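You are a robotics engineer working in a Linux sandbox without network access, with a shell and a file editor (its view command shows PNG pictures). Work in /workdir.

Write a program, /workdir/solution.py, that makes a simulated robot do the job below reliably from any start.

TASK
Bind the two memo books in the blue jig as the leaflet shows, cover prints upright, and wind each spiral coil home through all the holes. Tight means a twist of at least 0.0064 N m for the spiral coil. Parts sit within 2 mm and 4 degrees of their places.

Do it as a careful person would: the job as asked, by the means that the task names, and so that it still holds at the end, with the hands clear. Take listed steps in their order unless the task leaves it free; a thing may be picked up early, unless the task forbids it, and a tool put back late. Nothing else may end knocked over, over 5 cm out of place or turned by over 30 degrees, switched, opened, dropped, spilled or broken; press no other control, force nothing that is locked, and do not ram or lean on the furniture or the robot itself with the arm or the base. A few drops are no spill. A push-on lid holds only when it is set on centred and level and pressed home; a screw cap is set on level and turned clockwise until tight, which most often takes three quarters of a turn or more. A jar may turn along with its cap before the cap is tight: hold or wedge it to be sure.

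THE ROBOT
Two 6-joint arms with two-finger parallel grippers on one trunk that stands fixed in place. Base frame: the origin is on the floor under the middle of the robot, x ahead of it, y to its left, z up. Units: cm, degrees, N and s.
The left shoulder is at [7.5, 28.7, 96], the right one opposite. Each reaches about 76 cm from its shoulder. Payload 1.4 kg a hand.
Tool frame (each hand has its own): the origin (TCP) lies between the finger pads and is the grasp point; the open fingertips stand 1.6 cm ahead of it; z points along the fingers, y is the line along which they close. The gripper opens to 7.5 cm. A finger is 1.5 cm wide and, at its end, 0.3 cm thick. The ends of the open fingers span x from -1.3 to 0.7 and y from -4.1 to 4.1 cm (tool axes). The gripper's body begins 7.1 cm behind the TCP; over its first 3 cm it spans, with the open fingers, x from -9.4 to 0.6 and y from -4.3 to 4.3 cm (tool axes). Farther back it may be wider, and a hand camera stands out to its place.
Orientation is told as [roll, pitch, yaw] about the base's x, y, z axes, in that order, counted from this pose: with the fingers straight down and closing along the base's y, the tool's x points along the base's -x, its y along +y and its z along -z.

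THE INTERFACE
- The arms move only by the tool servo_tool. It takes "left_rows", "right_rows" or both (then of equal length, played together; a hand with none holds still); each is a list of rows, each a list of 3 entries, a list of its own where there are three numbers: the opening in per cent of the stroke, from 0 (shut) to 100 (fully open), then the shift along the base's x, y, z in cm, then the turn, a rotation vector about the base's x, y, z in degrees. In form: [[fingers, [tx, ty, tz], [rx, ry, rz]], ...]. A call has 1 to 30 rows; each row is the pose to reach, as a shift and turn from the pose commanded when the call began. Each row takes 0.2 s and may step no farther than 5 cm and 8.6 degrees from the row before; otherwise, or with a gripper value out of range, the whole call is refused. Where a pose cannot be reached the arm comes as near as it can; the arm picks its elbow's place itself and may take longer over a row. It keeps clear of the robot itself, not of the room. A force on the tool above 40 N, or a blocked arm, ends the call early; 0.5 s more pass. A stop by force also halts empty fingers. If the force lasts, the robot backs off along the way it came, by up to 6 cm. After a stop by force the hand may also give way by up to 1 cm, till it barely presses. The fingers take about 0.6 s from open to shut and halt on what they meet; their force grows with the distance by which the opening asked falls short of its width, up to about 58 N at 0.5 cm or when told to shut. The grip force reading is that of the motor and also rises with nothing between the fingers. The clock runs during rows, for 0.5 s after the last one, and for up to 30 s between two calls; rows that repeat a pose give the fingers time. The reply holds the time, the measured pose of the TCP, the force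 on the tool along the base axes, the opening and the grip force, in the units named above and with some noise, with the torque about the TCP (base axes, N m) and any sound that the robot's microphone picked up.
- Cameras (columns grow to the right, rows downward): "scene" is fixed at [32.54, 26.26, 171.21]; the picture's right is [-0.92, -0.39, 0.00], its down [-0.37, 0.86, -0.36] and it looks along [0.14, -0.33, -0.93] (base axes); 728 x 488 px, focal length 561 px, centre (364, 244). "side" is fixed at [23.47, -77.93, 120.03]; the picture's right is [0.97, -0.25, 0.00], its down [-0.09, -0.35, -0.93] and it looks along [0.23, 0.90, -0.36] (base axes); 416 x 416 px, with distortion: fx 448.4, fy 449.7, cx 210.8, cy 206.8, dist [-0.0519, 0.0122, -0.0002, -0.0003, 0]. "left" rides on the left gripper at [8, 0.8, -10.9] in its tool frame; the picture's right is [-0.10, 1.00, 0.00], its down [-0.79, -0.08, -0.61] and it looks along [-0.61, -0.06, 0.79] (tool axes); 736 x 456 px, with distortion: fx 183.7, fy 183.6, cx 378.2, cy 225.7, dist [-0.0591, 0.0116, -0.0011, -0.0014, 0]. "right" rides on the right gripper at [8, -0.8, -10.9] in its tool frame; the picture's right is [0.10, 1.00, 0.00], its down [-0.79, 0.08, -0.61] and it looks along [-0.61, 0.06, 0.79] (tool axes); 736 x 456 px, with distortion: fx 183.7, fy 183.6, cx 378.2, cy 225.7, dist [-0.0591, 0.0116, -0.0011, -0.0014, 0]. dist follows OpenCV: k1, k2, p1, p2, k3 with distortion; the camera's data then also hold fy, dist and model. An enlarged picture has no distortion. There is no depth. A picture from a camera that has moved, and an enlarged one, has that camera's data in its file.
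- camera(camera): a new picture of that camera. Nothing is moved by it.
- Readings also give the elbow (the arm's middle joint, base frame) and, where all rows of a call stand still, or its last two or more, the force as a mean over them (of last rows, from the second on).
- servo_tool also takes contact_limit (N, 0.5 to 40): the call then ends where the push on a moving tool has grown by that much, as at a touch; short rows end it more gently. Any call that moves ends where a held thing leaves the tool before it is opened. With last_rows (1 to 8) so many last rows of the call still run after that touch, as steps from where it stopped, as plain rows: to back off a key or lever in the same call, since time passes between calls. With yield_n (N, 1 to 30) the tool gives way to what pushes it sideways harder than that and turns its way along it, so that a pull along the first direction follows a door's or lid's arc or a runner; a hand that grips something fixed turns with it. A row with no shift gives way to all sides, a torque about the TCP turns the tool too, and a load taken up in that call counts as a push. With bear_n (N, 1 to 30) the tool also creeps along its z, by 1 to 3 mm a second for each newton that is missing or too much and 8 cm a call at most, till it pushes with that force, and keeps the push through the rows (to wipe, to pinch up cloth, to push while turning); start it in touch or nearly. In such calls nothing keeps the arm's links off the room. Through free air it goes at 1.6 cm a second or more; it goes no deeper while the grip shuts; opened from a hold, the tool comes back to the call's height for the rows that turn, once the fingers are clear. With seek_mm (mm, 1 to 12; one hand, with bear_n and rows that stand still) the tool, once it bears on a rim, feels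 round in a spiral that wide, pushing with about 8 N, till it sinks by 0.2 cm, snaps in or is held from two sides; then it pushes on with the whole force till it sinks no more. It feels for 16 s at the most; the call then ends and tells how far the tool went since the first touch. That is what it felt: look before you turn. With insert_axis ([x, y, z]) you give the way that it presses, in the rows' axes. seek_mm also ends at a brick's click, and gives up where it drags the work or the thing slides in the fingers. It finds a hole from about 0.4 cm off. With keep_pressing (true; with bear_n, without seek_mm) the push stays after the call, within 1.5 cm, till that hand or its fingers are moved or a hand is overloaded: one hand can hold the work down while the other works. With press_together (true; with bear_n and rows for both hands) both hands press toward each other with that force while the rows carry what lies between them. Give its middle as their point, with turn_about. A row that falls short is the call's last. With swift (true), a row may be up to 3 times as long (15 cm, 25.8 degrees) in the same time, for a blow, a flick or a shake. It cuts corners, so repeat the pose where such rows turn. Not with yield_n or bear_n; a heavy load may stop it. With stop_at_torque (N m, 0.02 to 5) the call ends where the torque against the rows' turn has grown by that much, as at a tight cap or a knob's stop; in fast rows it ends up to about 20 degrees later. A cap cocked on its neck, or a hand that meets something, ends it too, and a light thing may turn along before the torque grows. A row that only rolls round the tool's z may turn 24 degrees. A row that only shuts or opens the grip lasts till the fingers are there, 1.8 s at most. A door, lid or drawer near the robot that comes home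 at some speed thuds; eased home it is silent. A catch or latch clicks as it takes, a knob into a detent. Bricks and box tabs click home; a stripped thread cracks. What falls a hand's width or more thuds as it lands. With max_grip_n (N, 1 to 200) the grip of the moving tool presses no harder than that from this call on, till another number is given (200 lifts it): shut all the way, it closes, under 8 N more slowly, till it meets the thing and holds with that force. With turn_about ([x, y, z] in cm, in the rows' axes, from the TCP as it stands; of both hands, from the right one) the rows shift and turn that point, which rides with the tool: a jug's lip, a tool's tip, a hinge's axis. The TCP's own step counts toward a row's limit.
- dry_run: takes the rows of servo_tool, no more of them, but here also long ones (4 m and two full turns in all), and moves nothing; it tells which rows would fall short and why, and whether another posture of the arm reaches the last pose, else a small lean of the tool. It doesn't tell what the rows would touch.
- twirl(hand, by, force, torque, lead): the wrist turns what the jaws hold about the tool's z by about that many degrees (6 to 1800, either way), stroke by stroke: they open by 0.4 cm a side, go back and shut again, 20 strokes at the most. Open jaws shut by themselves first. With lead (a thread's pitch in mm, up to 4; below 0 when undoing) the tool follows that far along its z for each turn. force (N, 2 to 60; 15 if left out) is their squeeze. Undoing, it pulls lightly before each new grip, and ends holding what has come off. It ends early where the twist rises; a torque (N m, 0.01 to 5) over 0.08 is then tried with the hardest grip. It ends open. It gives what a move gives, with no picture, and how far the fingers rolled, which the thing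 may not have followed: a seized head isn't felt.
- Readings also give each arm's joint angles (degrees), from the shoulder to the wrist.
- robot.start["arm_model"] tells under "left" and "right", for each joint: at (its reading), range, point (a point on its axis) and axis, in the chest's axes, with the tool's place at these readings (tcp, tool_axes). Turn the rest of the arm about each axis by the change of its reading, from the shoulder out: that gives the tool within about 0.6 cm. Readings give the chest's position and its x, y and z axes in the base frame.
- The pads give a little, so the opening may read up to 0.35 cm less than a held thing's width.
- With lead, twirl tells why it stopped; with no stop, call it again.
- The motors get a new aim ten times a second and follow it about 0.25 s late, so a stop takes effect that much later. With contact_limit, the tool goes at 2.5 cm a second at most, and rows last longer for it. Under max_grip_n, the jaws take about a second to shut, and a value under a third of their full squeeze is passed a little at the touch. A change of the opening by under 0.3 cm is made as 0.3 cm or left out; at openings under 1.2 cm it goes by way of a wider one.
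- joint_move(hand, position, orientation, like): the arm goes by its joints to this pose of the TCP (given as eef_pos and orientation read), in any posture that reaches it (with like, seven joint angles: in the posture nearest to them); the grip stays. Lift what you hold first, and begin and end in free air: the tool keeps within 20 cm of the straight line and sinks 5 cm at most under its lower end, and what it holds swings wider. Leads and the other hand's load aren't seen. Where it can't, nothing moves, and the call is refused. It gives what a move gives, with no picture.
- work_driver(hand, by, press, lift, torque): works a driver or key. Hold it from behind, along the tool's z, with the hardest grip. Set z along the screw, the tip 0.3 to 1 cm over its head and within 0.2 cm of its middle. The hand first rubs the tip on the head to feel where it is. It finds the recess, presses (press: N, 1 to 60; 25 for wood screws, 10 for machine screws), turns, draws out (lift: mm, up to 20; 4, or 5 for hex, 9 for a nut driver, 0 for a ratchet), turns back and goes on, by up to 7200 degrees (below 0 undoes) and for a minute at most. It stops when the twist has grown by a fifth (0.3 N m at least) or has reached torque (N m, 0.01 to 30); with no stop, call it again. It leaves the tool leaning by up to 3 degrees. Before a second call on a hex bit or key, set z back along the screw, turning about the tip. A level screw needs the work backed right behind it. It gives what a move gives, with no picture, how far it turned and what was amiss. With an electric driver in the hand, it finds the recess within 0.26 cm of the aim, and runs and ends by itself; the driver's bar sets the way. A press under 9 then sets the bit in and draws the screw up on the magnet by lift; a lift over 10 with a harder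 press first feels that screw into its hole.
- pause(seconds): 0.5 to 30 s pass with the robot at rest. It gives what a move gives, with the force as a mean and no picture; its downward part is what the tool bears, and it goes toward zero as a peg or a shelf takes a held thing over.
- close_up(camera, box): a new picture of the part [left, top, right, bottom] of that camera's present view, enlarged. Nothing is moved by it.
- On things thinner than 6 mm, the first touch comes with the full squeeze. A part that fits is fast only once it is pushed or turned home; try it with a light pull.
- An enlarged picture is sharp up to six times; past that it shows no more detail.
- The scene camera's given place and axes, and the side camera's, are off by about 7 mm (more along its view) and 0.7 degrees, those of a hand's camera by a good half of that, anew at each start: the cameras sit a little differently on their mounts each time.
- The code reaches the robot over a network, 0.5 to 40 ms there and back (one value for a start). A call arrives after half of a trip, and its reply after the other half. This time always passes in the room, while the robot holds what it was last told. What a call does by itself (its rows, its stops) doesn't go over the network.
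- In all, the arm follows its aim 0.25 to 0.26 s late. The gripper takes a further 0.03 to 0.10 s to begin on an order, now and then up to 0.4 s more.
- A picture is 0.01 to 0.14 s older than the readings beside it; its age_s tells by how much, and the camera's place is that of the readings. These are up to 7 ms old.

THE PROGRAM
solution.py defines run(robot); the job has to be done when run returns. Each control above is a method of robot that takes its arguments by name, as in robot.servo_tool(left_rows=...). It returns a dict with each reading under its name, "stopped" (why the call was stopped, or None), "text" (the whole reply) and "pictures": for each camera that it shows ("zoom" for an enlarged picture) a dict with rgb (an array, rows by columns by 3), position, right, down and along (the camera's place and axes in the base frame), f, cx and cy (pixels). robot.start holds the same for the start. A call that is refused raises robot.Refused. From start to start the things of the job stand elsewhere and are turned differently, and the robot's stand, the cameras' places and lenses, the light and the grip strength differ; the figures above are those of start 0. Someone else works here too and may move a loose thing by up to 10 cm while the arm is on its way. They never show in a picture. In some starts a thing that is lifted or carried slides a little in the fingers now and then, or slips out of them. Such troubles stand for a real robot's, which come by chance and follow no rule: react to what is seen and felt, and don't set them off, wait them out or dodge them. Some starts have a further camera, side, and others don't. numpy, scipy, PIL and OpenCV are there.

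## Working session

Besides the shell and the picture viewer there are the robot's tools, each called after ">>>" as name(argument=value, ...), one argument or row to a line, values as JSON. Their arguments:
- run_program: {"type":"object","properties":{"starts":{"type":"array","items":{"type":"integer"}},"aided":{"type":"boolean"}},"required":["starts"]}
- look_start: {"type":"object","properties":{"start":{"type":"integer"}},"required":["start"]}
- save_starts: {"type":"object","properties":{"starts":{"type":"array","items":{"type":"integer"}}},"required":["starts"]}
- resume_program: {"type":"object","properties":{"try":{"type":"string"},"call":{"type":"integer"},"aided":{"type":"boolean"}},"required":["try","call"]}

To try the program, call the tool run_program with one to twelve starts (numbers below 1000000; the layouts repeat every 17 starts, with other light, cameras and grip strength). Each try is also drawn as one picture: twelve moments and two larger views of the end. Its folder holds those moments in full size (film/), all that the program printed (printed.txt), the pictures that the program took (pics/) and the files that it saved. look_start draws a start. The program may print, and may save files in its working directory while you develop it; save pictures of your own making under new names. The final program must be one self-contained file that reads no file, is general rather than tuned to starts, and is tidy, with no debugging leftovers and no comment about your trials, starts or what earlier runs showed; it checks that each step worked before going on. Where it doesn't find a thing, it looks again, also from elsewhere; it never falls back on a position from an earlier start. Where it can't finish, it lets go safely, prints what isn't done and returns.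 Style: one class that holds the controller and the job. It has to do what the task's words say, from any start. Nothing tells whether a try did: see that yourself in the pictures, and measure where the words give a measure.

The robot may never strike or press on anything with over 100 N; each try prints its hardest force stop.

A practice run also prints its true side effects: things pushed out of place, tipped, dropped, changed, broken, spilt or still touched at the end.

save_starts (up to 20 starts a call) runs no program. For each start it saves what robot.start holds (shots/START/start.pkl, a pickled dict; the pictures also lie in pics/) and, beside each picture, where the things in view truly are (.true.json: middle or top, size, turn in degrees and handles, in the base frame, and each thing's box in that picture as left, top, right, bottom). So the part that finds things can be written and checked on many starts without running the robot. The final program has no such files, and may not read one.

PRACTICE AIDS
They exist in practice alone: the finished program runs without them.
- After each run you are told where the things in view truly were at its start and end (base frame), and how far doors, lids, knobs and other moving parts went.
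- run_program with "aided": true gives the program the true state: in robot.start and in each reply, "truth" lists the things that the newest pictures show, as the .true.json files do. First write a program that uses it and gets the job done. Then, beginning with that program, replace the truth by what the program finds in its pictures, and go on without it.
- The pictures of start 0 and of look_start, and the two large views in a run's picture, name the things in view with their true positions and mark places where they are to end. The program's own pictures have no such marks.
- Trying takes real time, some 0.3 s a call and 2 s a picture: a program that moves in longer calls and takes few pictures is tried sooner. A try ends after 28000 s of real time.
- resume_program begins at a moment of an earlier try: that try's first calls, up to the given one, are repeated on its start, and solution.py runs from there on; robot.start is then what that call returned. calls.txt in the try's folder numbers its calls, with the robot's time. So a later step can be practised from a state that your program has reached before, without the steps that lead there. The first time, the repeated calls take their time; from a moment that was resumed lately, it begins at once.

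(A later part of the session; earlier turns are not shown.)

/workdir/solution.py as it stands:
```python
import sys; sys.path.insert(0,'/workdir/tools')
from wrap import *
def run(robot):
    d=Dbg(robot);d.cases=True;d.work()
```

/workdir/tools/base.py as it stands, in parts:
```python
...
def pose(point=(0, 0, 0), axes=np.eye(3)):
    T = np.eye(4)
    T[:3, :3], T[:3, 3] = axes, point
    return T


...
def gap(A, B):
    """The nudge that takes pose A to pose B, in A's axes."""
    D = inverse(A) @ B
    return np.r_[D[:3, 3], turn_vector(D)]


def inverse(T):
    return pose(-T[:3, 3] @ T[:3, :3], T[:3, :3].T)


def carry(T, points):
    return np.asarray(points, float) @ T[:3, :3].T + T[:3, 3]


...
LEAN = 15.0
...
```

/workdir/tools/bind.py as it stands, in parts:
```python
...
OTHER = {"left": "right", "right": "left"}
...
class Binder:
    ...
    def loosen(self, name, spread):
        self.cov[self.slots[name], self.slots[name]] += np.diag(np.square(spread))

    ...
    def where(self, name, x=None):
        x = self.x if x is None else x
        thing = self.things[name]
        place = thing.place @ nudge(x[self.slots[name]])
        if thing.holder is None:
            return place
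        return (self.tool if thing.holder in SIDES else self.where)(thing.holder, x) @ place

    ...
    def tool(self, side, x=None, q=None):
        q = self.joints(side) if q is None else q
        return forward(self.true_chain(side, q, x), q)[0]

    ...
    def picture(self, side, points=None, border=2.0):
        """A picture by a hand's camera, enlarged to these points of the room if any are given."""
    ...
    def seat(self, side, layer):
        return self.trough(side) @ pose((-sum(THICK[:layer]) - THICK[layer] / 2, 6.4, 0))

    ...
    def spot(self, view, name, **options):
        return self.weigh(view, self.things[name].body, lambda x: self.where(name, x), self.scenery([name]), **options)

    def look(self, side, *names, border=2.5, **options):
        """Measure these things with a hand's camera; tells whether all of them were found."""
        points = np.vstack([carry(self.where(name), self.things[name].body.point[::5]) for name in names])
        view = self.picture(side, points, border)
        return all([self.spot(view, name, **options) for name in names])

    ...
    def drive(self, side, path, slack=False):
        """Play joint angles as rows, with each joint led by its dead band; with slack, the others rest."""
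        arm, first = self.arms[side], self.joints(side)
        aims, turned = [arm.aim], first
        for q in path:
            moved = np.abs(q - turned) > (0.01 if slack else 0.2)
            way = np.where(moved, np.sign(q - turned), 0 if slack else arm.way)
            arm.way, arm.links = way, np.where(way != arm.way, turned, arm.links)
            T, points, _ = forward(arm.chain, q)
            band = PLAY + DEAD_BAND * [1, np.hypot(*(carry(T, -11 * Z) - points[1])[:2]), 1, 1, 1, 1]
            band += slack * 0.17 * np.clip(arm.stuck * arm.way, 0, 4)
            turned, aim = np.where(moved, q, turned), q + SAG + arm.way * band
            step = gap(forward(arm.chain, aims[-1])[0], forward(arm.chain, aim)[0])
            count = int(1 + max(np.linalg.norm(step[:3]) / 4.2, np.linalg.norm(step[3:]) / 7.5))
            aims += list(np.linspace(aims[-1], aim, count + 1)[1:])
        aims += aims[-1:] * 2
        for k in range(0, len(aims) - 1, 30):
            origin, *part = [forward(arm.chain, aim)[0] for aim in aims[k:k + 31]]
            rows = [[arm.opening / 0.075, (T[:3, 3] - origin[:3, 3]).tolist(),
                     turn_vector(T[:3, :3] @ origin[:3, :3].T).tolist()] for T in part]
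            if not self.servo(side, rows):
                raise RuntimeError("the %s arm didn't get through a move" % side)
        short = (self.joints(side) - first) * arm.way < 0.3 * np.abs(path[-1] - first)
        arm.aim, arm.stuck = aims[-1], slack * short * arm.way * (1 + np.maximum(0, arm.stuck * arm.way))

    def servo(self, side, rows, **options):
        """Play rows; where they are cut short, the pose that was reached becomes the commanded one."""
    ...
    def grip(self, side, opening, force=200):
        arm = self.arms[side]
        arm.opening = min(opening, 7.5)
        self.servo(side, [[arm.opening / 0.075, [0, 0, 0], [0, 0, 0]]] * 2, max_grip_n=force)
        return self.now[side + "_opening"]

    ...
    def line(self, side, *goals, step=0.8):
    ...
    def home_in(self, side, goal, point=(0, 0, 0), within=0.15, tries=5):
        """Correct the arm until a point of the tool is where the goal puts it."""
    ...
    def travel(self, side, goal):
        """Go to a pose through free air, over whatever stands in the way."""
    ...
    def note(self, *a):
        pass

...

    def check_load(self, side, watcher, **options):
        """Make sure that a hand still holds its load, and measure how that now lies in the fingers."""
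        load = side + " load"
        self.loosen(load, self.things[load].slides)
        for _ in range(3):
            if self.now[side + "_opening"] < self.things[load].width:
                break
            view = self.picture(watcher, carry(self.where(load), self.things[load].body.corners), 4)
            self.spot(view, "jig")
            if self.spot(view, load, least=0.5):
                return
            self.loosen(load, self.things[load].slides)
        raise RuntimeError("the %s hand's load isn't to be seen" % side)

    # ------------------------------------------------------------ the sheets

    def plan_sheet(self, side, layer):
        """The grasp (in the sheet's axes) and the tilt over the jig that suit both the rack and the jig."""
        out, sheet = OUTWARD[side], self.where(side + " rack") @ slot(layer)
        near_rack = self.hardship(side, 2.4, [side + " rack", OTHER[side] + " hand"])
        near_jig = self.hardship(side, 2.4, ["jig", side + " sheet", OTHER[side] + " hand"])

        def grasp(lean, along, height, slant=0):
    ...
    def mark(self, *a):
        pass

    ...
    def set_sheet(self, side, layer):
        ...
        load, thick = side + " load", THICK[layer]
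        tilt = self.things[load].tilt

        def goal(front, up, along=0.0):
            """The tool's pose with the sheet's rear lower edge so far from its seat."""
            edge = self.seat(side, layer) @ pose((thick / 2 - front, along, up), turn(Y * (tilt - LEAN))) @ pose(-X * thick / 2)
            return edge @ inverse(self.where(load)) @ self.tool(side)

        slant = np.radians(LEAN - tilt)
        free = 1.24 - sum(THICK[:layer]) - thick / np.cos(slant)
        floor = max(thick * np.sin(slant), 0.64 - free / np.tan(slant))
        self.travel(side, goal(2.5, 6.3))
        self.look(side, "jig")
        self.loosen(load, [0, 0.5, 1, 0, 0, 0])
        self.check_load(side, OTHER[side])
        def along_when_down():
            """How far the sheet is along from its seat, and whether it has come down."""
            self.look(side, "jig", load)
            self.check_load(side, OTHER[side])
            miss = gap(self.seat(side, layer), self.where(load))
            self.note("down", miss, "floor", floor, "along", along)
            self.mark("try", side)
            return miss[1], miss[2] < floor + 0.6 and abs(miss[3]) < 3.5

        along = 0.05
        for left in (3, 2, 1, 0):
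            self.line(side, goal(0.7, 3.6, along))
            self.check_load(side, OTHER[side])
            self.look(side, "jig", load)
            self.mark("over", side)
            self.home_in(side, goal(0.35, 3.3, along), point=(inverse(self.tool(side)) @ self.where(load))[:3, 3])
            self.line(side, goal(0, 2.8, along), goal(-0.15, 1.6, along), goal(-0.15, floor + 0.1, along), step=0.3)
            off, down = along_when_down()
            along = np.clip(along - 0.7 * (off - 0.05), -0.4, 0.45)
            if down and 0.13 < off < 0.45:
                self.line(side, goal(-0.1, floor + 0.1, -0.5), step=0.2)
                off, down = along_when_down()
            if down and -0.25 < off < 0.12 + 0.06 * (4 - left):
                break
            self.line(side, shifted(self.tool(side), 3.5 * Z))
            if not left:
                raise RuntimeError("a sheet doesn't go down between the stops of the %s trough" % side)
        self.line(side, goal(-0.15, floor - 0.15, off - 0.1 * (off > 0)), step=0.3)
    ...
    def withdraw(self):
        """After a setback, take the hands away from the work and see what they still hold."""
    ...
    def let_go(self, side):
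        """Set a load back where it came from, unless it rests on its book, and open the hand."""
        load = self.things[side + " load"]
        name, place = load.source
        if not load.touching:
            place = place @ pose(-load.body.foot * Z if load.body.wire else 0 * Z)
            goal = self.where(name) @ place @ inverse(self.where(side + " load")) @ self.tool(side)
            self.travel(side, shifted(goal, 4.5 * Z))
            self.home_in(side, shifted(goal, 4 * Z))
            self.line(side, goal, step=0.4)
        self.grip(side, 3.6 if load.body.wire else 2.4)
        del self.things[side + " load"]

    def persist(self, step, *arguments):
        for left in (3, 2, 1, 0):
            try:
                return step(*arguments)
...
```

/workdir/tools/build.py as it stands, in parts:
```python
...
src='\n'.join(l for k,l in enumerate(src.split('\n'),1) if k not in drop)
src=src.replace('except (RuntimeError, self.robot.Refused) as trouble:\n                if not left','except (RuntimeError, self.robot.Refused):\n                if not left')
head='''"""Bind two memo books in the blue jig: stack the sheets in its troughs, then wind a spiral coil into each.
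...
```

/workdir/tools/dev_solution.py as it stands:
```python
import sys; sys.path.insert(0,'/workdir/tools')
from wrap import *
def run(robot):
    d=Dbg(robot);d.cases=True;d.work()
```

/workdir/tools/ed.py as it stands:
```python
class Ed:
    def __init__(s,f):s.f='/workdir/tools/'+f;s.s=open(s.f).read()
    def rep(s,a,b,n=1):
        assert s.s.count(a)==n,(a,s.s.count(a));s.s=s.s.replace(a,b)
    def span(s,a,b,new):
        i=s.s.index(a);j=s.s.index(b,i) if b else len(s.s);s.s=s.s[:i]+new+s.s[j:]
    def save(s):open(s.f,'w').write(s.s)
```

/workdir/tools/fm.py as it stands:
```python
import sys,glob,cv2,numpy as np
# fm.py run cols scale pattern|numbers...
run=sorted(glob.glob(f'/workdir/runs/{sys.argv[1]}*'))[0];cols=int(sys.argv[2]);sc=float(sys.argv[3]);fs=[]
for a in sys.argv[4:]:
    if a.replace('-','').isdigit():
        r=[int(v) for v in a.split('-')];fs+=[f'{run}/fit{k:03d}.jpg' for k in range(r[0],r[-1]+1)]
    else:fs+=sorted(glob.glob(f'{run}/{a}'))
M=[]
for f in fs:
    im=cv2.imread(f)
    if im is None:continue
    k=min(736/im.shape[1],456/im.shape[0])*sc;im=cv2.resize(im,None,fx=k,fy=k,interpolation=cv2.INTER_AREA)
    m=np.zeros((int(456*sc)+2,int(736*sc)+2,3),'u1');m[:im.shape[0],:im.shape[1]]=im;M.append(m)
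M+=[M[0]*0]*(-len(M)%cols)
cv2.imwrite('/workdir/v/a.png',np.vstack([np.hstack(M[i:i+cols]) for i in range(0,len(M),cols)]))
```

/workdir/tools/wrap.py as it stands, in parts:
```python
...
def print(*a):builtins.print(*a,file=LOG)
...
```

```bash
cd /workdir/tools; python3 - <<'EOF'
from ed import Ed
e=Ed('bind.py')
e.span("    def check_load(self, side, watcher, **options):","    # ------------------------------------------------------------ the sheets",
'''    def check_load(self, side):
        """Make sure that a hand still holds its load, and measure how that now lies in the fingers."""
        load = side + " load"
        for eye in (OTHER[side], OTHER[side], OTHER[side], side):
            if self.now[side + "_opening"] < self.things[load].width:
                break
            self.loosen(load, self.things[load].slides)
            view = self.picture(eye, carry(self.where(load), self.things[load].body.corners), 4)
            self.spot(view, "jig")
            if self.spot(view, load, least=0.5):
                return
        raise RuntimeError("the %s hand's load isn't to be seen" % side)

''')
e.rep("self.check_load(side, OTHER[side])","self.check_load(side)",4)
e.rep("""        self.check_load(side)
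        def along_when_down():
            \"\"\"How far the sheet is along from its seat, and whether it has come down.\"\"\"
            self.look(side, "jig", load)
            self.check_load(side)
            miss = gap(self.seat(side, layer), self.where(load))
            self.note("down", miss, "floor", floor, "along", along)
            self.mark("try", side)
            return miss[1], miss[2] < floor + 0.6 and abs(miss[3]) < 3.5

        along = 0.05
""","""        self.check_load(side)
        along = 0.05
""")
e.rep("""        slant = np.radians(LEAN - tilt)
        free =""","""        def along_when_down():
            \"\"\"How far the sheet is along from its seat, and whether it has come down.\"\"\"
            self.look(side, "jig", load)
            self.check_load(side)
            miss = gap(self.seat(side, layer), self.where(load))
            self.note("down", miss, "floor", floor, "along", along)
            self.mark("try", side)
            return miss[1], miss[2] < floor + 0.6 and abs(miss[3]) < 3.5

        slant = np.radians(LEAN - tilt)
        free =""")
e.span("        name, place = load.source\n        if not load.touching:","        self.grip(side, 3.6 if load.body.wire else 2.4)",
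'''        name, place = load.source

        def goal(up):
            T = self.where(name) @ place @ pose((up - getattr(load.body, "foot", 0)) * Z)
            return T @ inverse(self.where(side + " load")) @ self.tool(side)

        if not load.touching:
            self.travel(side, goal(4.5))
            self.loosen(name, [0.5, 0.5, 0, 0, 0, 2])
            self.look(side, name, side + " load")
            self.home_in(side, goal(4 if load.body.wire else 2.5), within=0.1)
            self.line(side, goal(0), step=0.4)
''')
e.rep("""            if not self.servo(side, rows):
                raise RuntimeError("the %s arm didn't get through a move" % side)
""","""            if not self.servo(side, rows):
                raise RuntimeError("a move of the %s arm was cut short (%s)" % (side, self.now["stopped"] or "out of reach"))
""")
e.rep("""        for left in (3, 2, 1, 0):
            try:
                return step(*arguments)
            except (RuntimeError, self.robot.Refused) as trouble:
                self.note("TROUBLE", trouble)
                if not left:
                    raise
                self.withdraw()
""","""        for left in (3, 2, 1, 0):
            try:
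                return step(*arguments)
            except (RuntimeError, self.robot.Refused) as trouble:
                self.note("TROUBLE", trouble)
                if not left:
                    raise
                print("Setback: %s." % trouble)
                self.withdraw()
""")
e.save()
e=Ed('build.py')
e.span("src=src.replace('except (RuntimeError","head=","")
e.save()
EOF
export OMP_NUM_THREADS=1 OPENBLAS_NUM_THREADS=1; sed -n 60,100p fake.py; python3 fake.py 16; cp dev_solution.py ../solution.py
```

```text
        s.now[side+'_opening']=opening;return opening
    def picture(s,side,*a,**k):return Record(side=side)
    def weigh(s,*a,**k):return True
    def check_load(s,*a,**k):pass
    def sight_coil(s,side,w):return s.things[side+' load'].body.foot
    def sheet_error(s,side,book):
        name,layer=book+' sheet',s.laid[book]-1
        s.expect(name,solid([sheet_part(book,layer)],1),inverse(s.where('jig'))@s.seat(book,layer),[0]*6,'jig');return 0,0,1e-3
    def discover(s,view,name,parts,xs,ys,yaws):
        x,y,a=s.L[name]
        if not(xs[0]<x<xs[1] and ys[0]<y<ys[1]):s.flag('outside search '+name,1)
        s.expect(name,parts,pose((x,y,74),turn(Z*a)),[0]*6);return True
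    def find_ends(s,view,name,low,high):
        if name.endswith('load'):return s.things[name].body.foot
        s.dn=getattr(s,'dn',0)+1;return high-1-(7.1 if s.dn%3!=1 else 6)
    def probe(s,*a):pass
    probe2=probe
    def mark(s,what,side):
        if what=='step':s.phase=side
    def note(s,*a):
        t=' '.join(str(np.round(v,2) if isinstance(v,(float,np.floating)) else v) for v in a)
        if s.verbose and a[0]!='travel':print('   ',t)
        if a[0]=='TROUBLE':s.log.append(s.phase+': '+t)
        if a[0]=='plan' and a[3]>3 or a[0] in('plan coil','plan press','plan wind','watch','touch') and a[1]>2.5:s.log.append(t)
        if a[0]=='travel' and a[3]<.5:s.flag('travel tight',.5-a[3])
bind.reach_of_colour=lambda *a:4
def main(k):
    f=Fake(k);f.verbose=len(sys.argv)==2 and '-' not in sys.argv[1];t=time.process_time()
    import io,contextlib
    o=io.StringIO()
    with contextlib.redirect_stdout(sys.stdout if f.verbose else o):f.work()
    out=f"{k} {[tuple(np.round(v).astype(int).tolist()) for v in f.L.values()]} {o.getvalue()[:70].strip()} {time.process_time()-t:.0f}s"
    for l in dict.fromkeys(f.log):out+='\n     '+l[:150]
    for k,v in f.worst.items():out+=f"\n     {k[0][-28:]} {k[1]} {k[2]} {v:.2f}"
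    return out
if __name__=='__main__':
    ks=[k for a in sys.argv[1:] for k in(range(int(a.split('-')[0]),int(a.split('-')[1])+1) if '-' in a else [int(a)])]
    from multiprocessing import Pool
    if len(ks)==1:print(main(ks[0]))
    else:
        with Pool(2) as p:
    plan left 0 0.0 [28, 1, 5] 0 -14
    astride [-0.  0. -0.  0.  0. -0.]
    width 0.15 held [ 0. -0. -0. -0. -0.  0.]
    down [  0.16   0.05   0.15   0.   -29.    -0.  ] floor 0.1 along 0.05
    plan press 0.0 [14, 28, 0]
    error left 0 [0. 0. 0.]
    plan right 0 0.0 [28, 1, 5] 0 -14
    astride [-0. -0. -0. -0.  0.  0.]
    width 0.15 held [ 0.  0. -0.  0. -0. -0.]
    down [  0.16   0.05   0.15  -0.   -29.     0.  ] floor 0.1 along 0.05
    plan press 0.0 [14, 28, 0]
    error right 0 [0. 0. 0.]
    plan left 1 0.0 [28, 1, 5] 0 -14
    astride [-0.  0. -0.  0.  0.  0.]
    width 0.35 held [ 0. -0. -0. -0. -0.  0.]
    down [  0.18   0.05   0.2    0.   -29.    -0.  ] floor 0.19 along 0.05
    plan press 0.0 [14, 28, 0]
    error left 1 [0. 0. 0.]
    plan right 1 0.0 [28, 1, 5] 0 -14
    astride [-0. -0. -0. -0.  0. -0.]
    width 0.35 held [ 0.  0. -0.  0. -0. -0.]
    down [  0.18   0.05   0.2   -0.   -29.     0.  ] floor 0.19 along 0.05
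    plan press 0.0 [14, 28, 0]
    error right 1 [0. 0. 0.]
    plan left 2 0.4 [28, -1, 5] 0 -14
    astride [-0.  0. -0.  0.  0.  0.]
    width 0.35 held [ 0. -0. -0. -0. -0.  0.]
    down [  0.18   0.05   0.31   0.   -29.    -0.  ] floor 0.31 along 0.05
    plan press 0.0 [14, 28, 0]
    error left 2 [0. 0. 0.]
    plan right 2 0.0 [28, 1, 5] 0 -14
    astride [-0. -0. -0. -0.  0. -0.]
    width 0.35 held [ 0.  0. -0.  0. -0. -0.]
    down [  0.18   0.05   0.31  -0.   -29.     0.  ] floor 0.31 along 0.05
    plan press 0.0 [14, 28, 0]
    error right 2 [0. 0. 0.]
    plan left 3 0.32 [20, 1, 5] 0 -14
    astride [-0.  0. -0.  0.  0.  0.]
    width 0.15 held [ 0. -0. -0. -0. -0.  0.]
    down [  0.16   0.05   0.67   0.   -29.    -0.  ] floor 0.62 along 0.05
    plan press 0.0 [14, 28, 0]
    error left 3 [0. 0. 0.]
    plan right 3 0.0 [28, 1, 5] 0 -14
    astride [-0. -0. -0. -0.  0. -0.]
    width 0.15 held [ 0.  0. -0.  0. -0. -0.]
    down [  0.16   0.05   0.67  -0.   -29.     0.  ] floor 0.62 along 0.05
    plan press 0.0 [14, 28, 0]
    error right 3 [0. 0. 0.]
    plan coil 0.67 ['left', 40, 3.2] -60 0
    width 1.72 foot 0.2
    slid 0.0
    watch 0.0 [72, 12, 8]
    edge 10 [-0.   0.   1.8]
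    edge 10 [-0.2  -0.25  0.8 ]
    edge 10 [-0.29 -0.55  0.6 ]
    plan wind 0.0 left [60, 34]
    plan coil 0.83 ['left', 40, 3.2] -30 0
    width 1.72 foot 0.2
    slid 0.0
    watch 0.0 [72, 12, 8]
    edge 10 [-0.   0.   1.8]
    edge 10 [-0.2  -0.25  0.8 ]
    edge 10 [-0.29 -0.55  0.6 ]
    plan wind 0.9 right [60, 34]
Both books are bound.
16 [(52, 10, 0), (39, 33, 30), (35, -13, -22), (33, 16, 34)]  16s
```

>>> run_program(
  starts=[152,109,110,111,112,113,114,115],
)

```text
start 152: the program ran to its end; ended at 999 s after 484 calls; force stops 0; side effects: none; picture: runs/078_start152/film.png
truly, at the start (base frame, cm): back board middle [43.5, 35.6, 78.4], turned -60.0 degrees; squared block middle [40.4, 33.8, 78.4], turned -60.0 degrees; ruled block middle [37.3, 32.0, 78.4], turned -60.0 degrees; front cover middle [34.1, 30.2, 78.4], turned -60.0 degrees; back board middle [40.2, -15.4, 78.4], turned -112.0 degrees; squared block middle [36.9, -14.0, 78.4], turned -112.0 degrees; ruled block middle [33.6, -12.7, 78.4], turned -112.0 degrees; front cover middle [30.2, -11.3, 78.4], turned -112.0 degrees; spiral coil middle [30.9, 18.9, 80.1], turned -56.0 degrees; spiral coil middle [35.3, 12.2, 80.1], turned -56.0 degrees; peg board middle [33.1, 15.5, 76.1], turned -56.0 degrees; sheet rack middle [38.8, 32.9, 75.3], turned -60.0 degrees; sheet rack middle [35.2, -13.4, 75.3], turned -112.0 degrees; leaflet middle [70.0, 7.1, 87.3], turned -90.0 degrees
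truly, at the end (base frame, cm): back board middle [52.4, 17.1, 79.3], turned -90.0 degrees; squared block middle [52.1, 17.0, 79.4], turned -90.0 degrees; ruled block middle [51.7, 17.0, 79.5], turned -90.0 degrees; front cover middle [51.4, 17.0, 79.6], turned -90.0 degrees; back board middle [52.4, 1.7, 79.3], turned -90.0 degrees; squared block middle [52.1, 1.6, 79.4], turned -90.0 degrees; ruled block middle [51.7, 1.6, 79.5], turned -90.0 degrees; front cover middle [51.4, 1.6, 79.6], turned -90.0 degrees; spiral coil middle [52.3, 23.3, 81.0], turned -102.0 degrees; spiral coil middle [52.3, 8.0, 81.0], turned -86.0 degrees; sheet rack middle [35.0, -13.3, 75.3], turned -113.0 degrees; sheet rack middle [38.5, 32.6, 75.3], turned -60.0 degrees; peg board middle [33.2, 15.5, 76.1], turned -56.0 degrees; leaflet middle [70.0, 7.1, 87.3], turned -90.0 degrees; parts bin middle [12.0, 64.0, 109.3], turned 0.0 degrees
Both books are bound.

start 109: the program ran to its end; ended at 1425 s after 667 calls; force stops 0; side effects: none; picture: runs/078_start109/film.png
truly, at the start (base frame, cm): back board middle [39.8, 31.9, 78.4], turned -101.0 degrees; squared block middle [36.3, 32.5, 78.4], turned -101.0 degrees; ruled block middle [32.7, 33.2, 78.4], turned -101.0 degrees; front cover middle [29.2, 33.9, 78.4], turned -101.0 degrees; back board middle [36.3, -14.9, 78.4], turned -126.0 degrees; squared block middle [33.4, -12.7, 78.4], turned -126.0 degrees; ruled block middle [30.5, -10.6, 78.4], turned -126.0 degrees; front cover middle [27.7, -8.5, 78.4], turned -126.0 degrees; spiral coil middle [35.3, 15.7, 80.1], turned -100.0 degrees; spiral coil middle [33.9, 7.8, 80.1], turned -100.0 degrees; sheet rack middle [34.5, 32.9, 75.3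], turned -101.0 degrees; sheet rack middle [32.0, -11.7, 75.3], turned -126.0 degrees; peg board middle [34.6, 11.7, 76.1], turned -100.0 degrees; leaflet middle [67.1, 14.2, 87.3], turned -92.0 degrees
truly, at the end (base frame, cm): back board middle [47.4, 17.0, 79.3], turned -90.0 degrees; squared block middle [47.1, 17.0, 79.4], turned -90.0 degrees; ruled block middle [46.7, 17.0, 79.5], turned -90.0 degrees; front cover middle [46.4, 17.0, 79.6], turned -90.0 degrees; back board middle [47.4, 1.7, 79.3], turned -90.0 degrees; squared block middle [47.1, 1.6, 79.4], turned -90.0 degrees; ruled block middle [46.7, 1.6, 79.5], turned -90.0 degrees; front cover middle [46.4, 2.3, 79.6], turned -90.0 degrees; spiral coil middle [35.3, 15.7, 80.1], turned -100.0 degrees; spiral coil middle [33.9, 7.8, 80.1], turned -100.0 degrees; sheet rack middle [31.9, -11.6, 75.3], turned -126.0 degrees; sheet rack middle [35.2, 32.7, 75.3], turned -101.0 degrees; peg board middle [34.6, 11.7, 76.1], turned -100.0 degrees; leaflet middle [67.1, 14.2, 87.3], turned -92.0 degrees
call 399 TROUBLE a sheet of the right book isn't in its seat
Setback: a sheet of the right book isn't in its seat.
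call 486 TROUBLE a sheet of the right book isn't in its seat
Setback: a sheet of the right book isn't in its seat.
call 573 TROUBLE a sheet of the right book isn't in its seat
Setback: a sheet of the right book isn't in its seat.
call 658 TROUBLE a sheet of the right book isn't in its seat
Stopped: a sheet of the right book isn't in its seat. Not done: laying the cover of the right book; binding the left book; binding the right book.

start 110: the program ran to its end; ended at 1033 s after 505 calls; force stops 0; side effects: none; picture: runs/078_start110/film.png
truly, at the start (base frame, cm): back board middle [58.6, 36.7, 78.4], turned -86.0 degrees; squared block middle [55.0, 36.4, 78.4], turned -86.0 degrees; ruled block middle [51.4, 36.2, 78.4], turned -86.0 degrees; front cover middle [47.8, 35.9, 78.4], turned -86.0 degrees; back board middle [48.5, -6.2, 78.4], turned -89.0 degrees; squared block middle [44.9, -6.3, 78.4], turned -89.0 degrees; ruled block middle [41.3, -6.3, 78.4], turned -89.0 degrees; front cover middle [37.7, -6.4, 78.4], turned -89.0 degrees; spiral coil middle [47.9, 16.4, 80.1], turned -87.0 degrees; spiral coil middle [48.3, 8.4, 80.1], turned -87.0 degrees; sheet rack middle [43.1, -6.3, 75.3], turned -89.0 degrees; peg board middle [48.1, 12.4, 76.1], turned -87.0 degrees; sheet rack middle [53.2, 36.3, 75.3], turned -86.0 degrees
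truly, at the end (base frame, cm): back board middle [57.4, 17.1, 79.3], turned -90.0 degrees; squared block middle [57.1, 17.0, 79.4], turned -90.0 degrees; ruled block middle [56.7, 17.0, 79.5], turned -90.0 degrees; front cover middle [56.4, 17.0, 79.6], turned -90.0 degrees; back board middle [57.4, 1.7, 79.3], turned -90.0 degrees; squared block middle [57.1, 1.6, 79.4], turned -90.0 degrees; ruled block middle [56.7, 1.6, 79.5], turned -90.0 degrees; front cover middle [56.4, 1.6, 79.6], turned -90.0 degrees; spiral coil middle [57.3, 23.3, 81.0], turned -87.0 degrees; spiral coil middle [57.3, 8.0, 81.0], turned -88.0 degrees; sheet rack middle [42.3, -6.3, 75.3], turned -90.0 degrees; peg board middle [48.2, 12.3, 76.1], turned -87.0 degrees; sheet rack middle [52.5, 36.3, 75.3], turned -85.0 degrees; parts bin middle [17.0, 64.0, 109.3], turned 0.0 degrees; leaflet middle [74.9, 3.9, 87.3], turned -84.0 degrees
Both books are bound.

start 111: the program ran to its end; ended at 976 s after 479 calls; force stops 0; side effects: none; picture: runs/078_start111/film.png
truly, at the start (base frame, cm): back board middle [43.6, 29.9, 78.4], turned -88.0 degrees; squared block middle [40.0, 29.8, 78.4], turned -88.0 degrees; ruled block middle [36.4, 29.6, 78.4], turned -88.0 degrees; front cover middle [32.8, 29.5, 78.4], turned -88.0 degrees; back board middle [43.9, -19.1, 78.4], turned -86.0 degrees; squared block middle [40.3, -19.3, 78.4], turned -86.0 degrees; ruled block middle [36.8, -19.5, 78.4], turned -86.0 degrees; front cover middle [33.2, -19.8, 78.4], turned -86.0 degrees; spiral coil middle [41.0, 17.4, 80.1], turned -81.0 degrees; spiral coil middle [42.2, 9.5, 80.1], turned -81.0 degrees; sheet rack middle [38.2, 29.7, 75.3], turned -88.0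 degrees; peg board middle [41.6, 13.4, 76.1], turned -81.0 degrees; sheet rack middle [38.6, -19.4, 75.3], turned -86.0 degrees; parts bin middle [17.0, 59.0, 109.3], turned 0.0 degrees
truly, at the end (base frame, cm): back board middle [57.4, 12.1, 79.3], turned -90.0 degrees; squared block middle [57.1, 12.0, 79.4], turned -90.0 degrees; ruled block middle [56.7, 12.0, 79.5], turned -90.0 degrees; front cover middle [56.4, 12.0, 79.6], turned -90.0 degrees; back board middle [57.4, -3.3, 79.3], turned -90.0 degrees; squared block middle [57.1, -3.4, 79.4], turned -90.0 degrees; ruled block middle [56.7, -3.4, 79.5], turned -90.0 degrees; front cover middle [56.4, -3.4, 79.6], turned -90.0 degrees; spiral coil middle [57.3, 18.3, 81.0], turned -79.0 degrees; spiral coil middle [57.3, 3.0, 81.0], turned -93.0 degrees; sheet rack middle [38.2, 29.7, 75.3], turned -87.0 degrees; sheet rack middle [38.1, -19.5, 75.3], turned -88.0 degrees; peg board middle [41.8, 13.1, 76.1], turned -81.0 degrees; parts bin middle [17.0, 59.0, 109.3], turned 0.0 degrees
Both books are bound.

start 112: the program ran to its end; ended at 969 s after 476 calls; force stops 0; side effects: none; picture: runs/078_start112/film.png
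truly, at the start (base frame, cm): back board middle [42.5, 27.4, 78.4], turned -106.0 degrees; squared block middle [39.1, 28.4, 78.4], turned -106.0 degrees; ruled block middle [35.6, 29.4, 78.4], turned -106.0 degrees; front cover middle [32.1, 30.3, 78.4], turned -106.0 degrees; back board middle [43.2, -5.5, 78.4], turned -87.0 degrees; squared block middle [39.6, -5.6, 78.4], turned -87.0 degrees; ruled block middle [36.0, -5.8, 78.4], turned -87.0 degrees; front cover middle [32.4, -6.0, 78.4], turned -87.0 degrees; spiral coil middle [37.7, 15.0, 80.1], turned -62.0 degrees; spiral coil middle [41.5, 8.0, 80.1], turned -62.0 degrees; sheet rack middle [37.3, 28.9, 75.3], turned -106.0 degrees; peg board middle [39.6, 11.5, 76.1], turned -62.0 degrees; type galley middle [41.5, -65.5, 74.4], turned -90.0 degrees; sheet rack middle [37.8, -5.7, 75.3], turned -87.0 degrees; leaflet middle [70.1, 8.8, 87.3], turned -90.0 degrees; parts bin middle [12.0, 64.0, 109.3], turned 0.0 degrees
truly, at the end (base frame, cm): back board middle [52.4, 17.1, 79.3], turned -90.0 degrees; squared block middle [52.1, 17.0, 79.4], turned -90.0 degrees; ruled block middle [51.7, 17.0, 79.5], turned -90.0 degrees; front cover middle [51.4, 17.0, 79.6], turned -90.0 degrees; back board middle [52.4, 1.7, 79.3], turned -90.0 degrees; squared block middle [52.1, 1.6, 79.4], turned -90.0 degrees; ruled block middle [51.7, 1.6, 79.5], turned -90.0 degrees; front cover middle [51.4, 1.6, 79.6], turned -90.0 degrees; spiral coil middle [52.3, 23.3, 81.0], turned -60.0 degrees; spiral coil middle [52.3, 8.0, 81.0], turned -61.0 degrees; sheet rack middle [37.5, 28.8, 75.3], turned -106.0 degrees; sheet rack middle [37.7, -5.7, 75.3], turned -88.0 degrees; peg board middle [39.6, 11.3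, 76.1], turned -63.0 degrees; parts bin middle [12.0, 64.0, 109.3], turned 0.0 degrees
Both books are bound.

start 113: the program ran to its end; ended at 1021 s after 495 calls; force stops 0; side effects: none; picture: runs/078_start113/film.png
truly, at the start (base frame, cm): back board middle [46.8, 29.7, 78.4], turned -74.0 degrees; squared block middle [43.4, 28.7, 78.4], turned -74.0 degrees; ruled block middle [39.9, 27.7, 78.4], turned -74.0 degrees; front cover middle [36.5, 26.7, 78.4], turned -74.0 degrees; back board middle [44.5, -18.5, 78.4], turned -99.0 degrees; squared block middle [40.9, -18.0, 78.4], turned -99.0 degrees; ruled block middle [37.4, -17.4, 78.4], turned -99.0 degrees; front cover middle [33.8, -16.9, 78.4], turned -99.0 degrees; spiral coil middle [38.1, 1.9, 80.1], turned -127.0 degrees; spiral coil middle [33.3, -4.5, 80.1], turned -127.0 degrees; sheet rack middle [41.7, 28.1, 75.3], turned -74.0 degrees; peg board middle [35.7, -1.3, 76.1], turned -127.0 degrees; sheet rack middle [39.2, -17.7, 75.3], turned -99.0 degrees; type galley middle [41.5, -70.5, 74.4], turned -90.0 degrees
truly, at the end (base frame, cm): back board middle [52.4, 12.1, 79.3], turned -90.0 degrees; squared block middle [52.1, 12.0, 79.4], turned -90.0 degrees; ruled block middle [51.7, 12.0, 79.5], turned -90.0 degrees; front cover middle [51.4, 12.0, 79.6], turned -90.0 degrees; back board middle [52.4, -3.3, 79.3], turned -90.0 degrees; squared block middle [52.1, -3.4, 79.4], turned -90.0 degrees; ruled block middle [51.7, -3.4, 79.5], turned -90.0 degrees; front cover middle [51.4, -3.4, 79.6], turned -90.0 degrees; spiral coil middle [52.3, 18.3, 81.0], turned -106.0 degrees; spiral coil middle [52.3, 3.0, 81.0], turned -165.0 degrees; sheet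 rack middle [39.3, -17.7, 75.3], turned -99.0 degrees; peg board middle [35.6, -1.4, 76.1], turned -129.0 degrees; sheet rack middle [42.2, 28.3, 75.3], turned -74.0 degrees; leaflet middle [71.5, -5.3, 87.3], turned -87.0 degrees; parts bin middle [12.0, 59.0, 109.3], turned 0.0 degrees
Both books are bound.

start 114: the program ran to its end; ended at 1844 s after 829 calls; force stops 0; side effects: none; picture: runs/078_start114/film.png
truly, at the start (base frame, cm): back board middle [39.5, 26.6, 78.4], turned -96.0 degrees; squared block middle [35.9, 27.0, 78.4], turned -96.0 degrees; ruled block middle [32.3, 27.4, 78.4], turned -96.0 degrees; front cover middle [28.7, 27.7, 78.4], turned -96.0 degrees; back board middle [39.7, -26.0, 78.4], turned -100.0 degrees; squared block middle [36.2, -25.4, 78.4], turned -100.0 degrees; ruled block middle [32.6, -24.8, 78.4], turned -100.0 degrees; front cover middle [29.1, -24.2, 78.4], turned -100.0 degrees; spiral coil middle [36.0, -4.1, 80.1], turned -67.0 degrees; spiral coil middle [39.2, -11.4, 80.1], turned -67.0 degrees; peg board middle [37.6, -7.7, 76.1], turned -67.0 degrees; sheet rack middle [34.4, -25.1, 75.3], turned -100.0 degrees; sheet rack middle [34.1, 27.2, 75.3], turned -96.0 degrees; leaflet middle [64.6, 7.6, 87.3], turned -97.0 degrees
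truly, at the end (base frame, cm): back board middle [47.4, 7.0, 79.3], turned -90.0 degrees; squared block middle [47.1, 7.0, 79.4], turned -90.0 degrees; ruled block middle [46.7, 7.0, 79.5], turned -90.0 degrees; front cover middle [46.4, 7.0, 79.6], turned -90.0 degrees; back board middle [47.4, -8.4, 79.3], turned -90.0 degrees; squared block middle [47.1, -8.3, 79.4], turned -90.0 degrees; ruled block middle [46.7, -8.4, 79.5], turned -90.0 degrees; front cover middle [46.4, -8.3, 79.8], turned -90.0 degrees; spiral coil middle [36.0, -4.1, 80.1], turned -67.0 degrees; spiral coil middle [39.2, -11.4, 80.1], turned -67.0 degrees; sheet rack middle [34.3, -25.1, 75.3], turned -101.0 degrees; sheet rack middle [33.8, 27.2, 75.3], turned -96.0 degrees; peg board middle [37.6, -7.7, 76.1], turned -67.0 degrees; leaflet middle [64.6, 7.6, 87.3], turned -97.0 degrees
call 407 TROUBLE a sheet of the right book isn't in its seat
Setback: a sheet of the right book isn't in its seat.
call 547 TROUBLE a sheet of the right book isn't in its seat
Setback: a sheet of the right book isn't in its seat.
call 684 TROUBLE a sheet of the right book isn't in its seat
Setback: a sheet of the right book isn't in its seat.
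call 820 TROUBLE a sheet of the right book isn't in its seat
Stopped: a sheet of the right book isn't in its seat. Not done: laying the cover of the right book; binding the left book; binding the right book.

start 115: the program ran to its end; ended at 1070 s after 510 calls; force stops 0; side effects: none; picture: runs/078_start115/film.png
truly, at the start (base frame, cm): back board middle [48.3, 37.4, 78.4], turned -104.0 degrees; squared block middle [44.8, 38.3, 78.4], turned -104.0 degrees; ruled block middle [41.3, 39.2, 78.4], turned -104.0 degrees; front cover middle [37.8, 40.1, 78.4], turned -104.0 degrees; back board middle [44.2, -0.1, 78.4], turned -88.0 degrees; squared block middle [40.6, -0.3, 78.4], turned -88.0 degrees; ruled block middle [37.0, -0.4, 78.4], turned -88.0 degrees; front cover middle [33.4, -0.5, 78.4], turned -88.0 degrees; spiral coil middle [39.4, 21.9, 80.1], turned -105.0 degrees; spiral coil middle [37.4, 14.2, 80.1], turned -105.0 degrees; peg board middle [38.4, 18.1, 76.1], turned -105.0 degrees; sheet rack middle [43.1, 38.7, 75.3], turned -104.0 degrees; type galley middle [41.5, -60.5, 74.4], turned -90.0 degrees; sheet rack middle [38.8, -0.4, 75.3], turned -88.0 degrees; leaflet middle [70.2, 14.9, 87.3], turned -97.0 degrees
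truly, at the end (base frame, cm): back board middle [52.4, 22.1, 79.3], turned -90.0 degrees; squared block middle [52.1, 22.0, 79.4], turned -90.0 degrees; ruled block middle [51.7, 22.0, 79.5], turned -90.0 degrees; front cover middle [51.4, 22.0, 79.6], turned -90.0 degrees; back board middle [52.4, 6.7, 79.3], turned -90.0 degrees; squared block middle [52.1, 6.6, 79.4], turned -90.0 degrees; ruled block middle [51.7, 6.6, 79.5], turned -90.0 degrees; front cover middle [51.4, 6.6, 79.6], turned -90.0 degrees; spiral coil middle [52.3, 28.4, 81.0], turned -105.0 degrees; spiral coil middle [52.3, 13.0, 81.0], turned -105.0 degrees; sheet rack middle [38.5, -0.4, 75.3], turned -89.0 degrees; sheet rack middle [43.1, 38.7, 75.3], turned -104.0 degrees; peg board middle [38.5, 17.8, 76.1], turned -105.0 degrees; parts bin middle [12.0, 69.0, 109.3], turned 0.0 degrees; leaflet middle [70.2, 14.9, 87.3], turned -97.0 degrees
Both books are bound.
```

```bash
cd /workdir; cp tools/solution_076.py solution.py; for r in 078_start109 078_start114; do echo "#### $r"; awk '/cover of the right/{f=1} f' runs/$r/log.txt | grep -v -e travel -e " jig " | cut -c1-170 | head -44; done
```

```text
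#### 078_start109
== step laying the cover of the right book call 260 t=426.4
   plan right 3 0.89 [28, -3, 5] 0 -14
   fit132 r right rack [-0.14  0.06 -0.08 -0.37 -0.07  0.09] sd [0.01 0.02 0.03 0.26 0.1  0.07] share 0.86 surprise 1 
   fit133 r right rack [-0.05 -0.04 -0.02 -0.16  0.07 -0.03] sd [0.01 0.01 0.02 0.21 0.1  0.07] share 0.87 surprise 1 
   astride [-0.18  0.09 -0.08 -0.13 -0.2  -0.14]
== closing right call 268 t=438.4
   width 0.06 held [ 0.13 -0.01 -0.07 -0.26 -0.05 -0.19]
== lifted right call 270 t=443.4
   fit136 l right load [-0.05 -0.04  0.43  0.49 -0.53  0.23] sd [0.12 0.25 0.23 0.41 0.25 0.22] share 0.97 surprise 1 
   fit138 l right load [0.12 0.53 0.25 0.74 0.14 0.14] sd [0.69 1.5  1.68 2.75 1.41 1.32] share 0.75 surprise 3 
   fit140 r right load [ 0.02  0.19 -0.15  0.61  0.28  0.06] sd [0.09 0.31 0.75 2.99 0.74 0.46] share 0.49 surprise 2 
== over right call 276 t=449.8
   fit142 r right load [-0.05  0.03  0.07 -0.07 -0.19 -0.13] sd [0.79 3.2  3.08 4.19 1.55 1.27] share 0.20 surprise 4 BAD
   fit144 l right load [-0.04 -0.66 -0.45  4.62  0.07 -0.49] sd [0.63 1.4  1.83 3.29 1.67 1.02] share 0.46 surprise 5 BAD
   fit146 l right load [ 0.   -1.27  0.08 -1.55  0.1   1.11] sd [1.2  2.79 2.64 3.85 2.   2.06] share 0.54 surprise 10 
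   down [ -0.08  -1.11   0.95  -1.42 -28.17   1.03] floor 0.62 along 0.05
== try right call 285 t=459.1
   fit148 l right load [0.09 0.49 0.1  0.39 0.29 0.35] sd [0.35 0.71 0.75 1.19 0.77 0.6 ] share 0.64 surprise 3 
   second fit 0.15 0.33 0.56 [0.   1.3  0.2  0.57 2.73 0.4 ]
   fit150 r right load [0.   1.3  0.2  0.57 2.73 0.4 ] sd [0.09 0.23 1.29 3.78 0.21 0.43] share 0.56 surprise 204 BAD
== over right call 289 t=463.5
   fit152 r right load [ 0.14 -0.2  -0.18  0.07  0.73  0.03] sd [0.35 2.66 3.67 4.4  0.58 1.09] share 0.48 surprise 8 
   second fit 0.15 0.55 0.74 [-0.04 -0.57 -0.02  0.52  0.68  0.16]
   fit154 l right load [-0.04 -0.57 -0.02  0.52  0.68  0.16] sd [0.74 1.55 1.72 2.76 1.52 1.38] share 0.74 surprise 4 
   down [ -0.04   0.02   2.01   0.78 -27.48  -0.01] floor 0.62 along 0.45
== try right call 297 t=472.9
   fit156 l right load [ 0.05  0.62  0.18  0.08 -0.    0.03] sd [0.71 1.45 1.65 2.8  1.64 1.39] share 0.66 surprise 1 
   second fit 0.15 0.23 0.62 [-0.2   1.55 -0.07  0.29  2.18  0.81]
   fit158 r right load [-0.2   1.55 -0.07  0.29  2.18  0.81] sd [0.04 0.24 0.61 3.8  0.2  0.43] share 0.62 surprise 230 BAD
== over right call 301 t=477.3
   fit160 r right load [-0.01  0.04  0.08  0.2   0.4   0.25] sd [0.05 0.17 0.63 3.39 0.28 0.42] share 0.29 surprise 2 BAD
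   fit162 l right load [-0.03 -0.7  -0.2  -1.17  0.07  0.06] sd [0.98 2.3  2.8  3.69 1.92 1.78] share 0.56 surprise 2 
   down [  0.03   0.27   0.73  -0.6  -28.36   1.07] floor 0.62 along 0.45
== try right call 305 t=482.2
   fit164 r right load [0.01 0.18 0.08 0.24 0.1  0.4 ] sd [0.04 0.12 0.58 3.03 0.28 0.33] share 0.35 surprise 3 
   fit166 l right load [-0.   -0.06 -0.02  0.52 -0.02 -0.01] sd [1.17 2.75 2.64 3.9  2.03 2.11] share 0.58 surprise 0 
   down [  0.01   0.18   0.89   0.8  -28.8    1.27] floor 0.62 along 0.29
== try right call 308 t=484.8
== down right call 309 t=486.7
== laid right call 311 t=492.2
   plan press 0.1 [14, 28, 0]
== pressed right call 317 t=502.5
   fit169 r right sheet [-0.04  0.97 -0.04 -0.05 -0.17  0.11] sd [0.71 0.43 0.34 1.13 2.04 2.02] share 0.62 surprise 4 
   error right 3 [ 0.97 -0.04 -0.05]
#### 078_start114
== step laying the cover of the right book call 252 t=434.5
   plan right 3 0.93 [28, 3, 5] 0 -10
   fit132 r right rack [-0.1  -0.07 -0.06 -0.17 -0.16 -0.17] sd [0.01 0.02 0.02 0.17 0.09 0.07] share 0.89 surprise 1 
   fit133 r right rack [-0.03 -0.   -0.06 -0.03  0.11 -0.03] sd [0.01 0.02 0.02 0.17 0.09 0.07] share 0.90 surprise 1 
   astride [-0.02 -0.07 -0.08  0.28  0.02 -0.08]
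== closing right call 261 t=449.1
   width 0.07 held [-0.06 -0.03 -0.05  0.03  0.29 -0.04]
== lifted right call 263 t=454.0
   fit136 l right load [ 0.02  0.15  0.09 -0.54 -0.24  0.03] sd [0.09 0.17 0.13 0.3  0.24 0.15] share 0.98 surprise 0 
   fit138 l right load [-0.08 -0.27 -0.18 -0.1   0.11 -0.13] sd [0.1  0.18 0.16 0.34 0.23 0.16] share 0.84 surprise 1 
   fit140 r right load [ 0.04 -0.01 -0.01 -0.03  0.04 -0.02] sd [0.27 2.38 3.8  4.43 0.67 0.63] share 0.45 surprise 1 
== over right call 269 t=462.5
   fit142 r right load [-0.   -0.01 -0.01 -0.03  0.11 -0.05] sd [0.7  4.44 4.47 4.44 0.82 4.45] share 0.50 surprise 0 
   fit144 l right load [ 0.    0.17 -0.16  0.19  0.01  0.02] sd [1.03 2.04 1.44 2.65 1.62 1.79] share 0.83 surprise 0 
   down [  0.11   0.09   0.49   0.29 -24.97  -0.24] floor 0.6 along 0.05
== try right call 275 t=469.5
== down right call 276 t=471.1
== laid right call 278 t=476.6
   plan press 1.44 [14, 5, -1.5]
== pressed right call 284 t=488.7
   fit147 r right sheet [-0.12 -0.01  0.35  2.89 -0.91  0.5 ] sd [0.27 0.15 0.13 0.49 0.73 0.95] share 0.65 surprise 6 
   error right 3 [0.19 0.02 0.65]
   watch 0.53 [36, 12, 12]
   fit149 r right sheet [-0.13 -0.01  0.3   3.03 -0.9   0.5 ] sd [0.42 0.24 0.05 0.27 1.11 1.76] share 0.66 surprise 6 
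   error right 3 [ 0.2  -0.04  0.63]
   touch 0.77 right [6.69 2.93 6.69 0.63 5.34 0.63 6.04 0.63 6.04 2.93]
   touch 0.76 left [ 3.    3.23  3.    0.93  3.   -0.5   3.    0.5   3.    2.8 ]
   plan press 1.43 [14, 5, -1.5]
== pressed right call 314 t=564.9
   fit154 r right sheet [-0.12 -0.    0.28  2.32 -0.8   0.54] sd [0.27 0.15 0.13 0.47 0.7  0.94] share 0.70 surprise 5 
   error right 3 [0.16 0.01 0.52]
   watch 0.53 [36, 12, 12]
   fit156 r right sheet [-0.12 -0.01  0.24  2.45 -0.88  0.46] sd [0.38 0.22 0.05 0.26 1.12 1.65] share 0.67 surprise 5 
   error right 3 [ 0.16 -0.04  0.5 ]
   touch 0.77 right [6.74 2.8  6.74 0.5  5.39 0.5  6.09 0.5  6.09 2.8 ]
   touch 0.77 right [ 3.   3.1  3.   0.8  3.  -0.5  3.   0.5  3.   2.8]
   plan press 1.42 [14, 5, -1.5]
== pressed right call 347 t=646.5
   fit161 r right sheet [-0.11  0.    0.27  2.24 -0.78  0.54] sd [0.28 0.16 0.14 0.49 0.73 0.97] share 0.68 surprise 5 
   error right 3 [0.16 0.01 0.5 ]
   watch 0.54 [36, 12, 12]
   fit163 r right sheet [-0.12  0.    0.23  2.39 -0.81  0.52] sd [0.36 0.21 0.05 0.25 1.   1.53] share 0.69 surprise 5 
   error right 3 [ 0.16 -0.03  0.49]
   touch 0.77 right [6.75 2.79 6.75 0.49 5.4  0.49 6.1  0.49 6.1  2.79]
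```

```bash
cd /workdir; for r in runs/077_start10[78] runs/078_*; do echo "## ${r##*/}"; awk '/== step/{l=$5" "$(NF-4)} /^ *down \[/{if(l~/cover/)print l,$0} /^ *error (left|right) 3/{if(n[l]++<2)print $0}' $r/log.txt | cut -c1-130; done; grep -c touch runs/07[78]*/log.txt
```

```text
## 077_start107
cover left    down [ -0.03   0.02   0.63  -0.24 -28.87  -0.04] floor 0.62 along 0.05
   error left 3 [ 0.13 -0.08 -0.05]
cover right    down [  0.07  -0.05   0.68  -0.91 -29.06  -0.35] floor 0.62 along 0.05
   error right 3 [ 0.01 -0.08 -0.07]
## 077_start108
cover left    down [  0.05   0.1    0.54  -0.01 -28.36   0.12] floor 0.62 along 0.05
   error left 3 [ 0.12 -0.06 -0.04]
cover right    down [  0.    -0.04   0.72  -0.23 -28.79   0.18] floor 0.62 along 0.05
   error right 3 [-0.01 -0.07 -0.06]
## 078_start109
cover left    down [  0.03   0.12   0.57  -0.57 -28.17  -0.05] floor 0.62 along 0.05
   error left 3 [ 0.13 -0.07 -0.02]
cover right    down [ -0.08  -1.11   0.95  -1.42 -28.17   1.03] floor 0.62 along 0.05
cover right    down [ -0.04   0.02   2.01   0.78 -27.48  -0.01] floor 0.62 along 0.45
cover right    down [  0.03   0.27   0.73  -0.6  -28.36   1.07] floor 0.62 along 0.45
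cover right    down [  0.01   0.18   0.89   0.8  -28.8    1.27] floor 0.62 along 0.29
   error right 3 [ 0.97 -0.04 -0.05]
   error right 3 [ 0.94 -0.08 -0.06]
## 078_start110
cover left    down [  0.01   0.07   0.67  -0.11 -25.05   0.17] floor 0.6 along 0.05
   error left 3 [ 0.1  -0.09 -0.07]
cover right    down [ -0.05   0.16   0.73  -0.4  -29.09  -0.03] floor 0.62 along 0.05
cover right    down [ -0.05   0.01   0.68   0.68 -29.57   0.24] floor 0.62 along -0.03
   error right 3 [ 0.   -0.07 -0.06]
## 078_start111
cover left    down [ -0.04  -0.05   0.8   -0.08 -28.66  -0.47] floor 0.62 along 0.05
   error left 3 [ 0.06 -0.07 -0.04]
cover right    down [  0.06   0.03   0.66   0.11 -28.6   -0.22] floor 0.62 along 0.05
   error right 3 [-0.   -0.05 -0.04]
## 078_start112
cover left    down [  0.05   0.1    0.68   0.09 -28.58   0.25] floor 0.62 along 0.05
   error left 3 [ 0.13 -0.07 -0.05]
cover right    down [  0.06  -0.07   0.88  -0.54 -28.74  -0.4 ] floor 0.62 along 0.05
   error right 3 [ 0.04 -0.05 -0.06]
## 078_start113
cover left    down [  0.1    0.15   0.61  -0.18 -28.56   0.26] floor 0.62 along 0.05
cover left    down [  0.05   0.02   0.55   0.69 -28.8    0.3 ] floor 0.62 along -0.02
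   error left 3 [ 0.06 -0.07 -0.04]
cover right    down [  0.15  -0.05   0.69   0.53 -28.5    0.13] floor 0.62 along 0.05
   error right 3 [ 0.07 -0.07 -0.09]
## 078_start114
cover left    down [ -0.03   0.02   0.72  -0.08 -28.67   0.17] floor 0.62 along 0.05
   error left 3 [ 0.05 -0.09 -0.05]
cover right    down [  0.11   0.09   0.49   0.29 -24.97  -0.24] floor 0.6 along 0.05
   error right 3 [0.19 0.02 0.65]
   error right 3 [ 0.2  -0.04  0.63]
## 078_start115
cover left    down [  0.34   0.06   0.25   0.37 -28.79   0.22] floor 0.62 along 0.05
   error left 3 [ 0.07 -0.07 -0.05]
cover right    down [  0.06  -0.11   0.83  -0.92 -29.09   0.07] floor 0.62 along 0.05
   error right 3 [ 0.06 -0.08 -0.1 ]
## 078_start152
cover left    down [  0.02   0.05   0.8    0.24 -28.78  -0.01] floor 0.62 along 0.05
   error left 3 [ 0.14 -0.06 -0.03]
cover right    down [ -0.05   0.15   0.76  -0.2  -28.86   0.01] floor 0.62 along 0.05
cover right    down [ -0.03  -0.01   0.71   0.56 -29.62   0.19] floor 0.62 along -0.02
   error right 3 [-0.   -0.06 -0.07]
runs/077_start101/log.txt:0
runs/077_start107/log.txt:0
runs/077_start108/log.txt:0
runs/077_start118/log.txt:0
runs/077_start135/log.txt:0
runs/078_start109/log.txt:16
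runs/078_start110/log.txt:0
runs/078_start111/log.txt:0
runs/078_start112/log.txt:0
runs/078_start113/log.txt:0
runs/078_start114/log.txt:32
runs/078_start115/log.txt:0
runs/078_start152/log.txt:0
```

```bash
cd /workdir; python3 tools/fm.py 078_start109 3 0.72 136 138 140 144 146 154 162 166 169; cp v/a.png v/b.png; python3 tools/fm.py 078_start114 2 1 138 144 147 149
```

```text
(no output)
```

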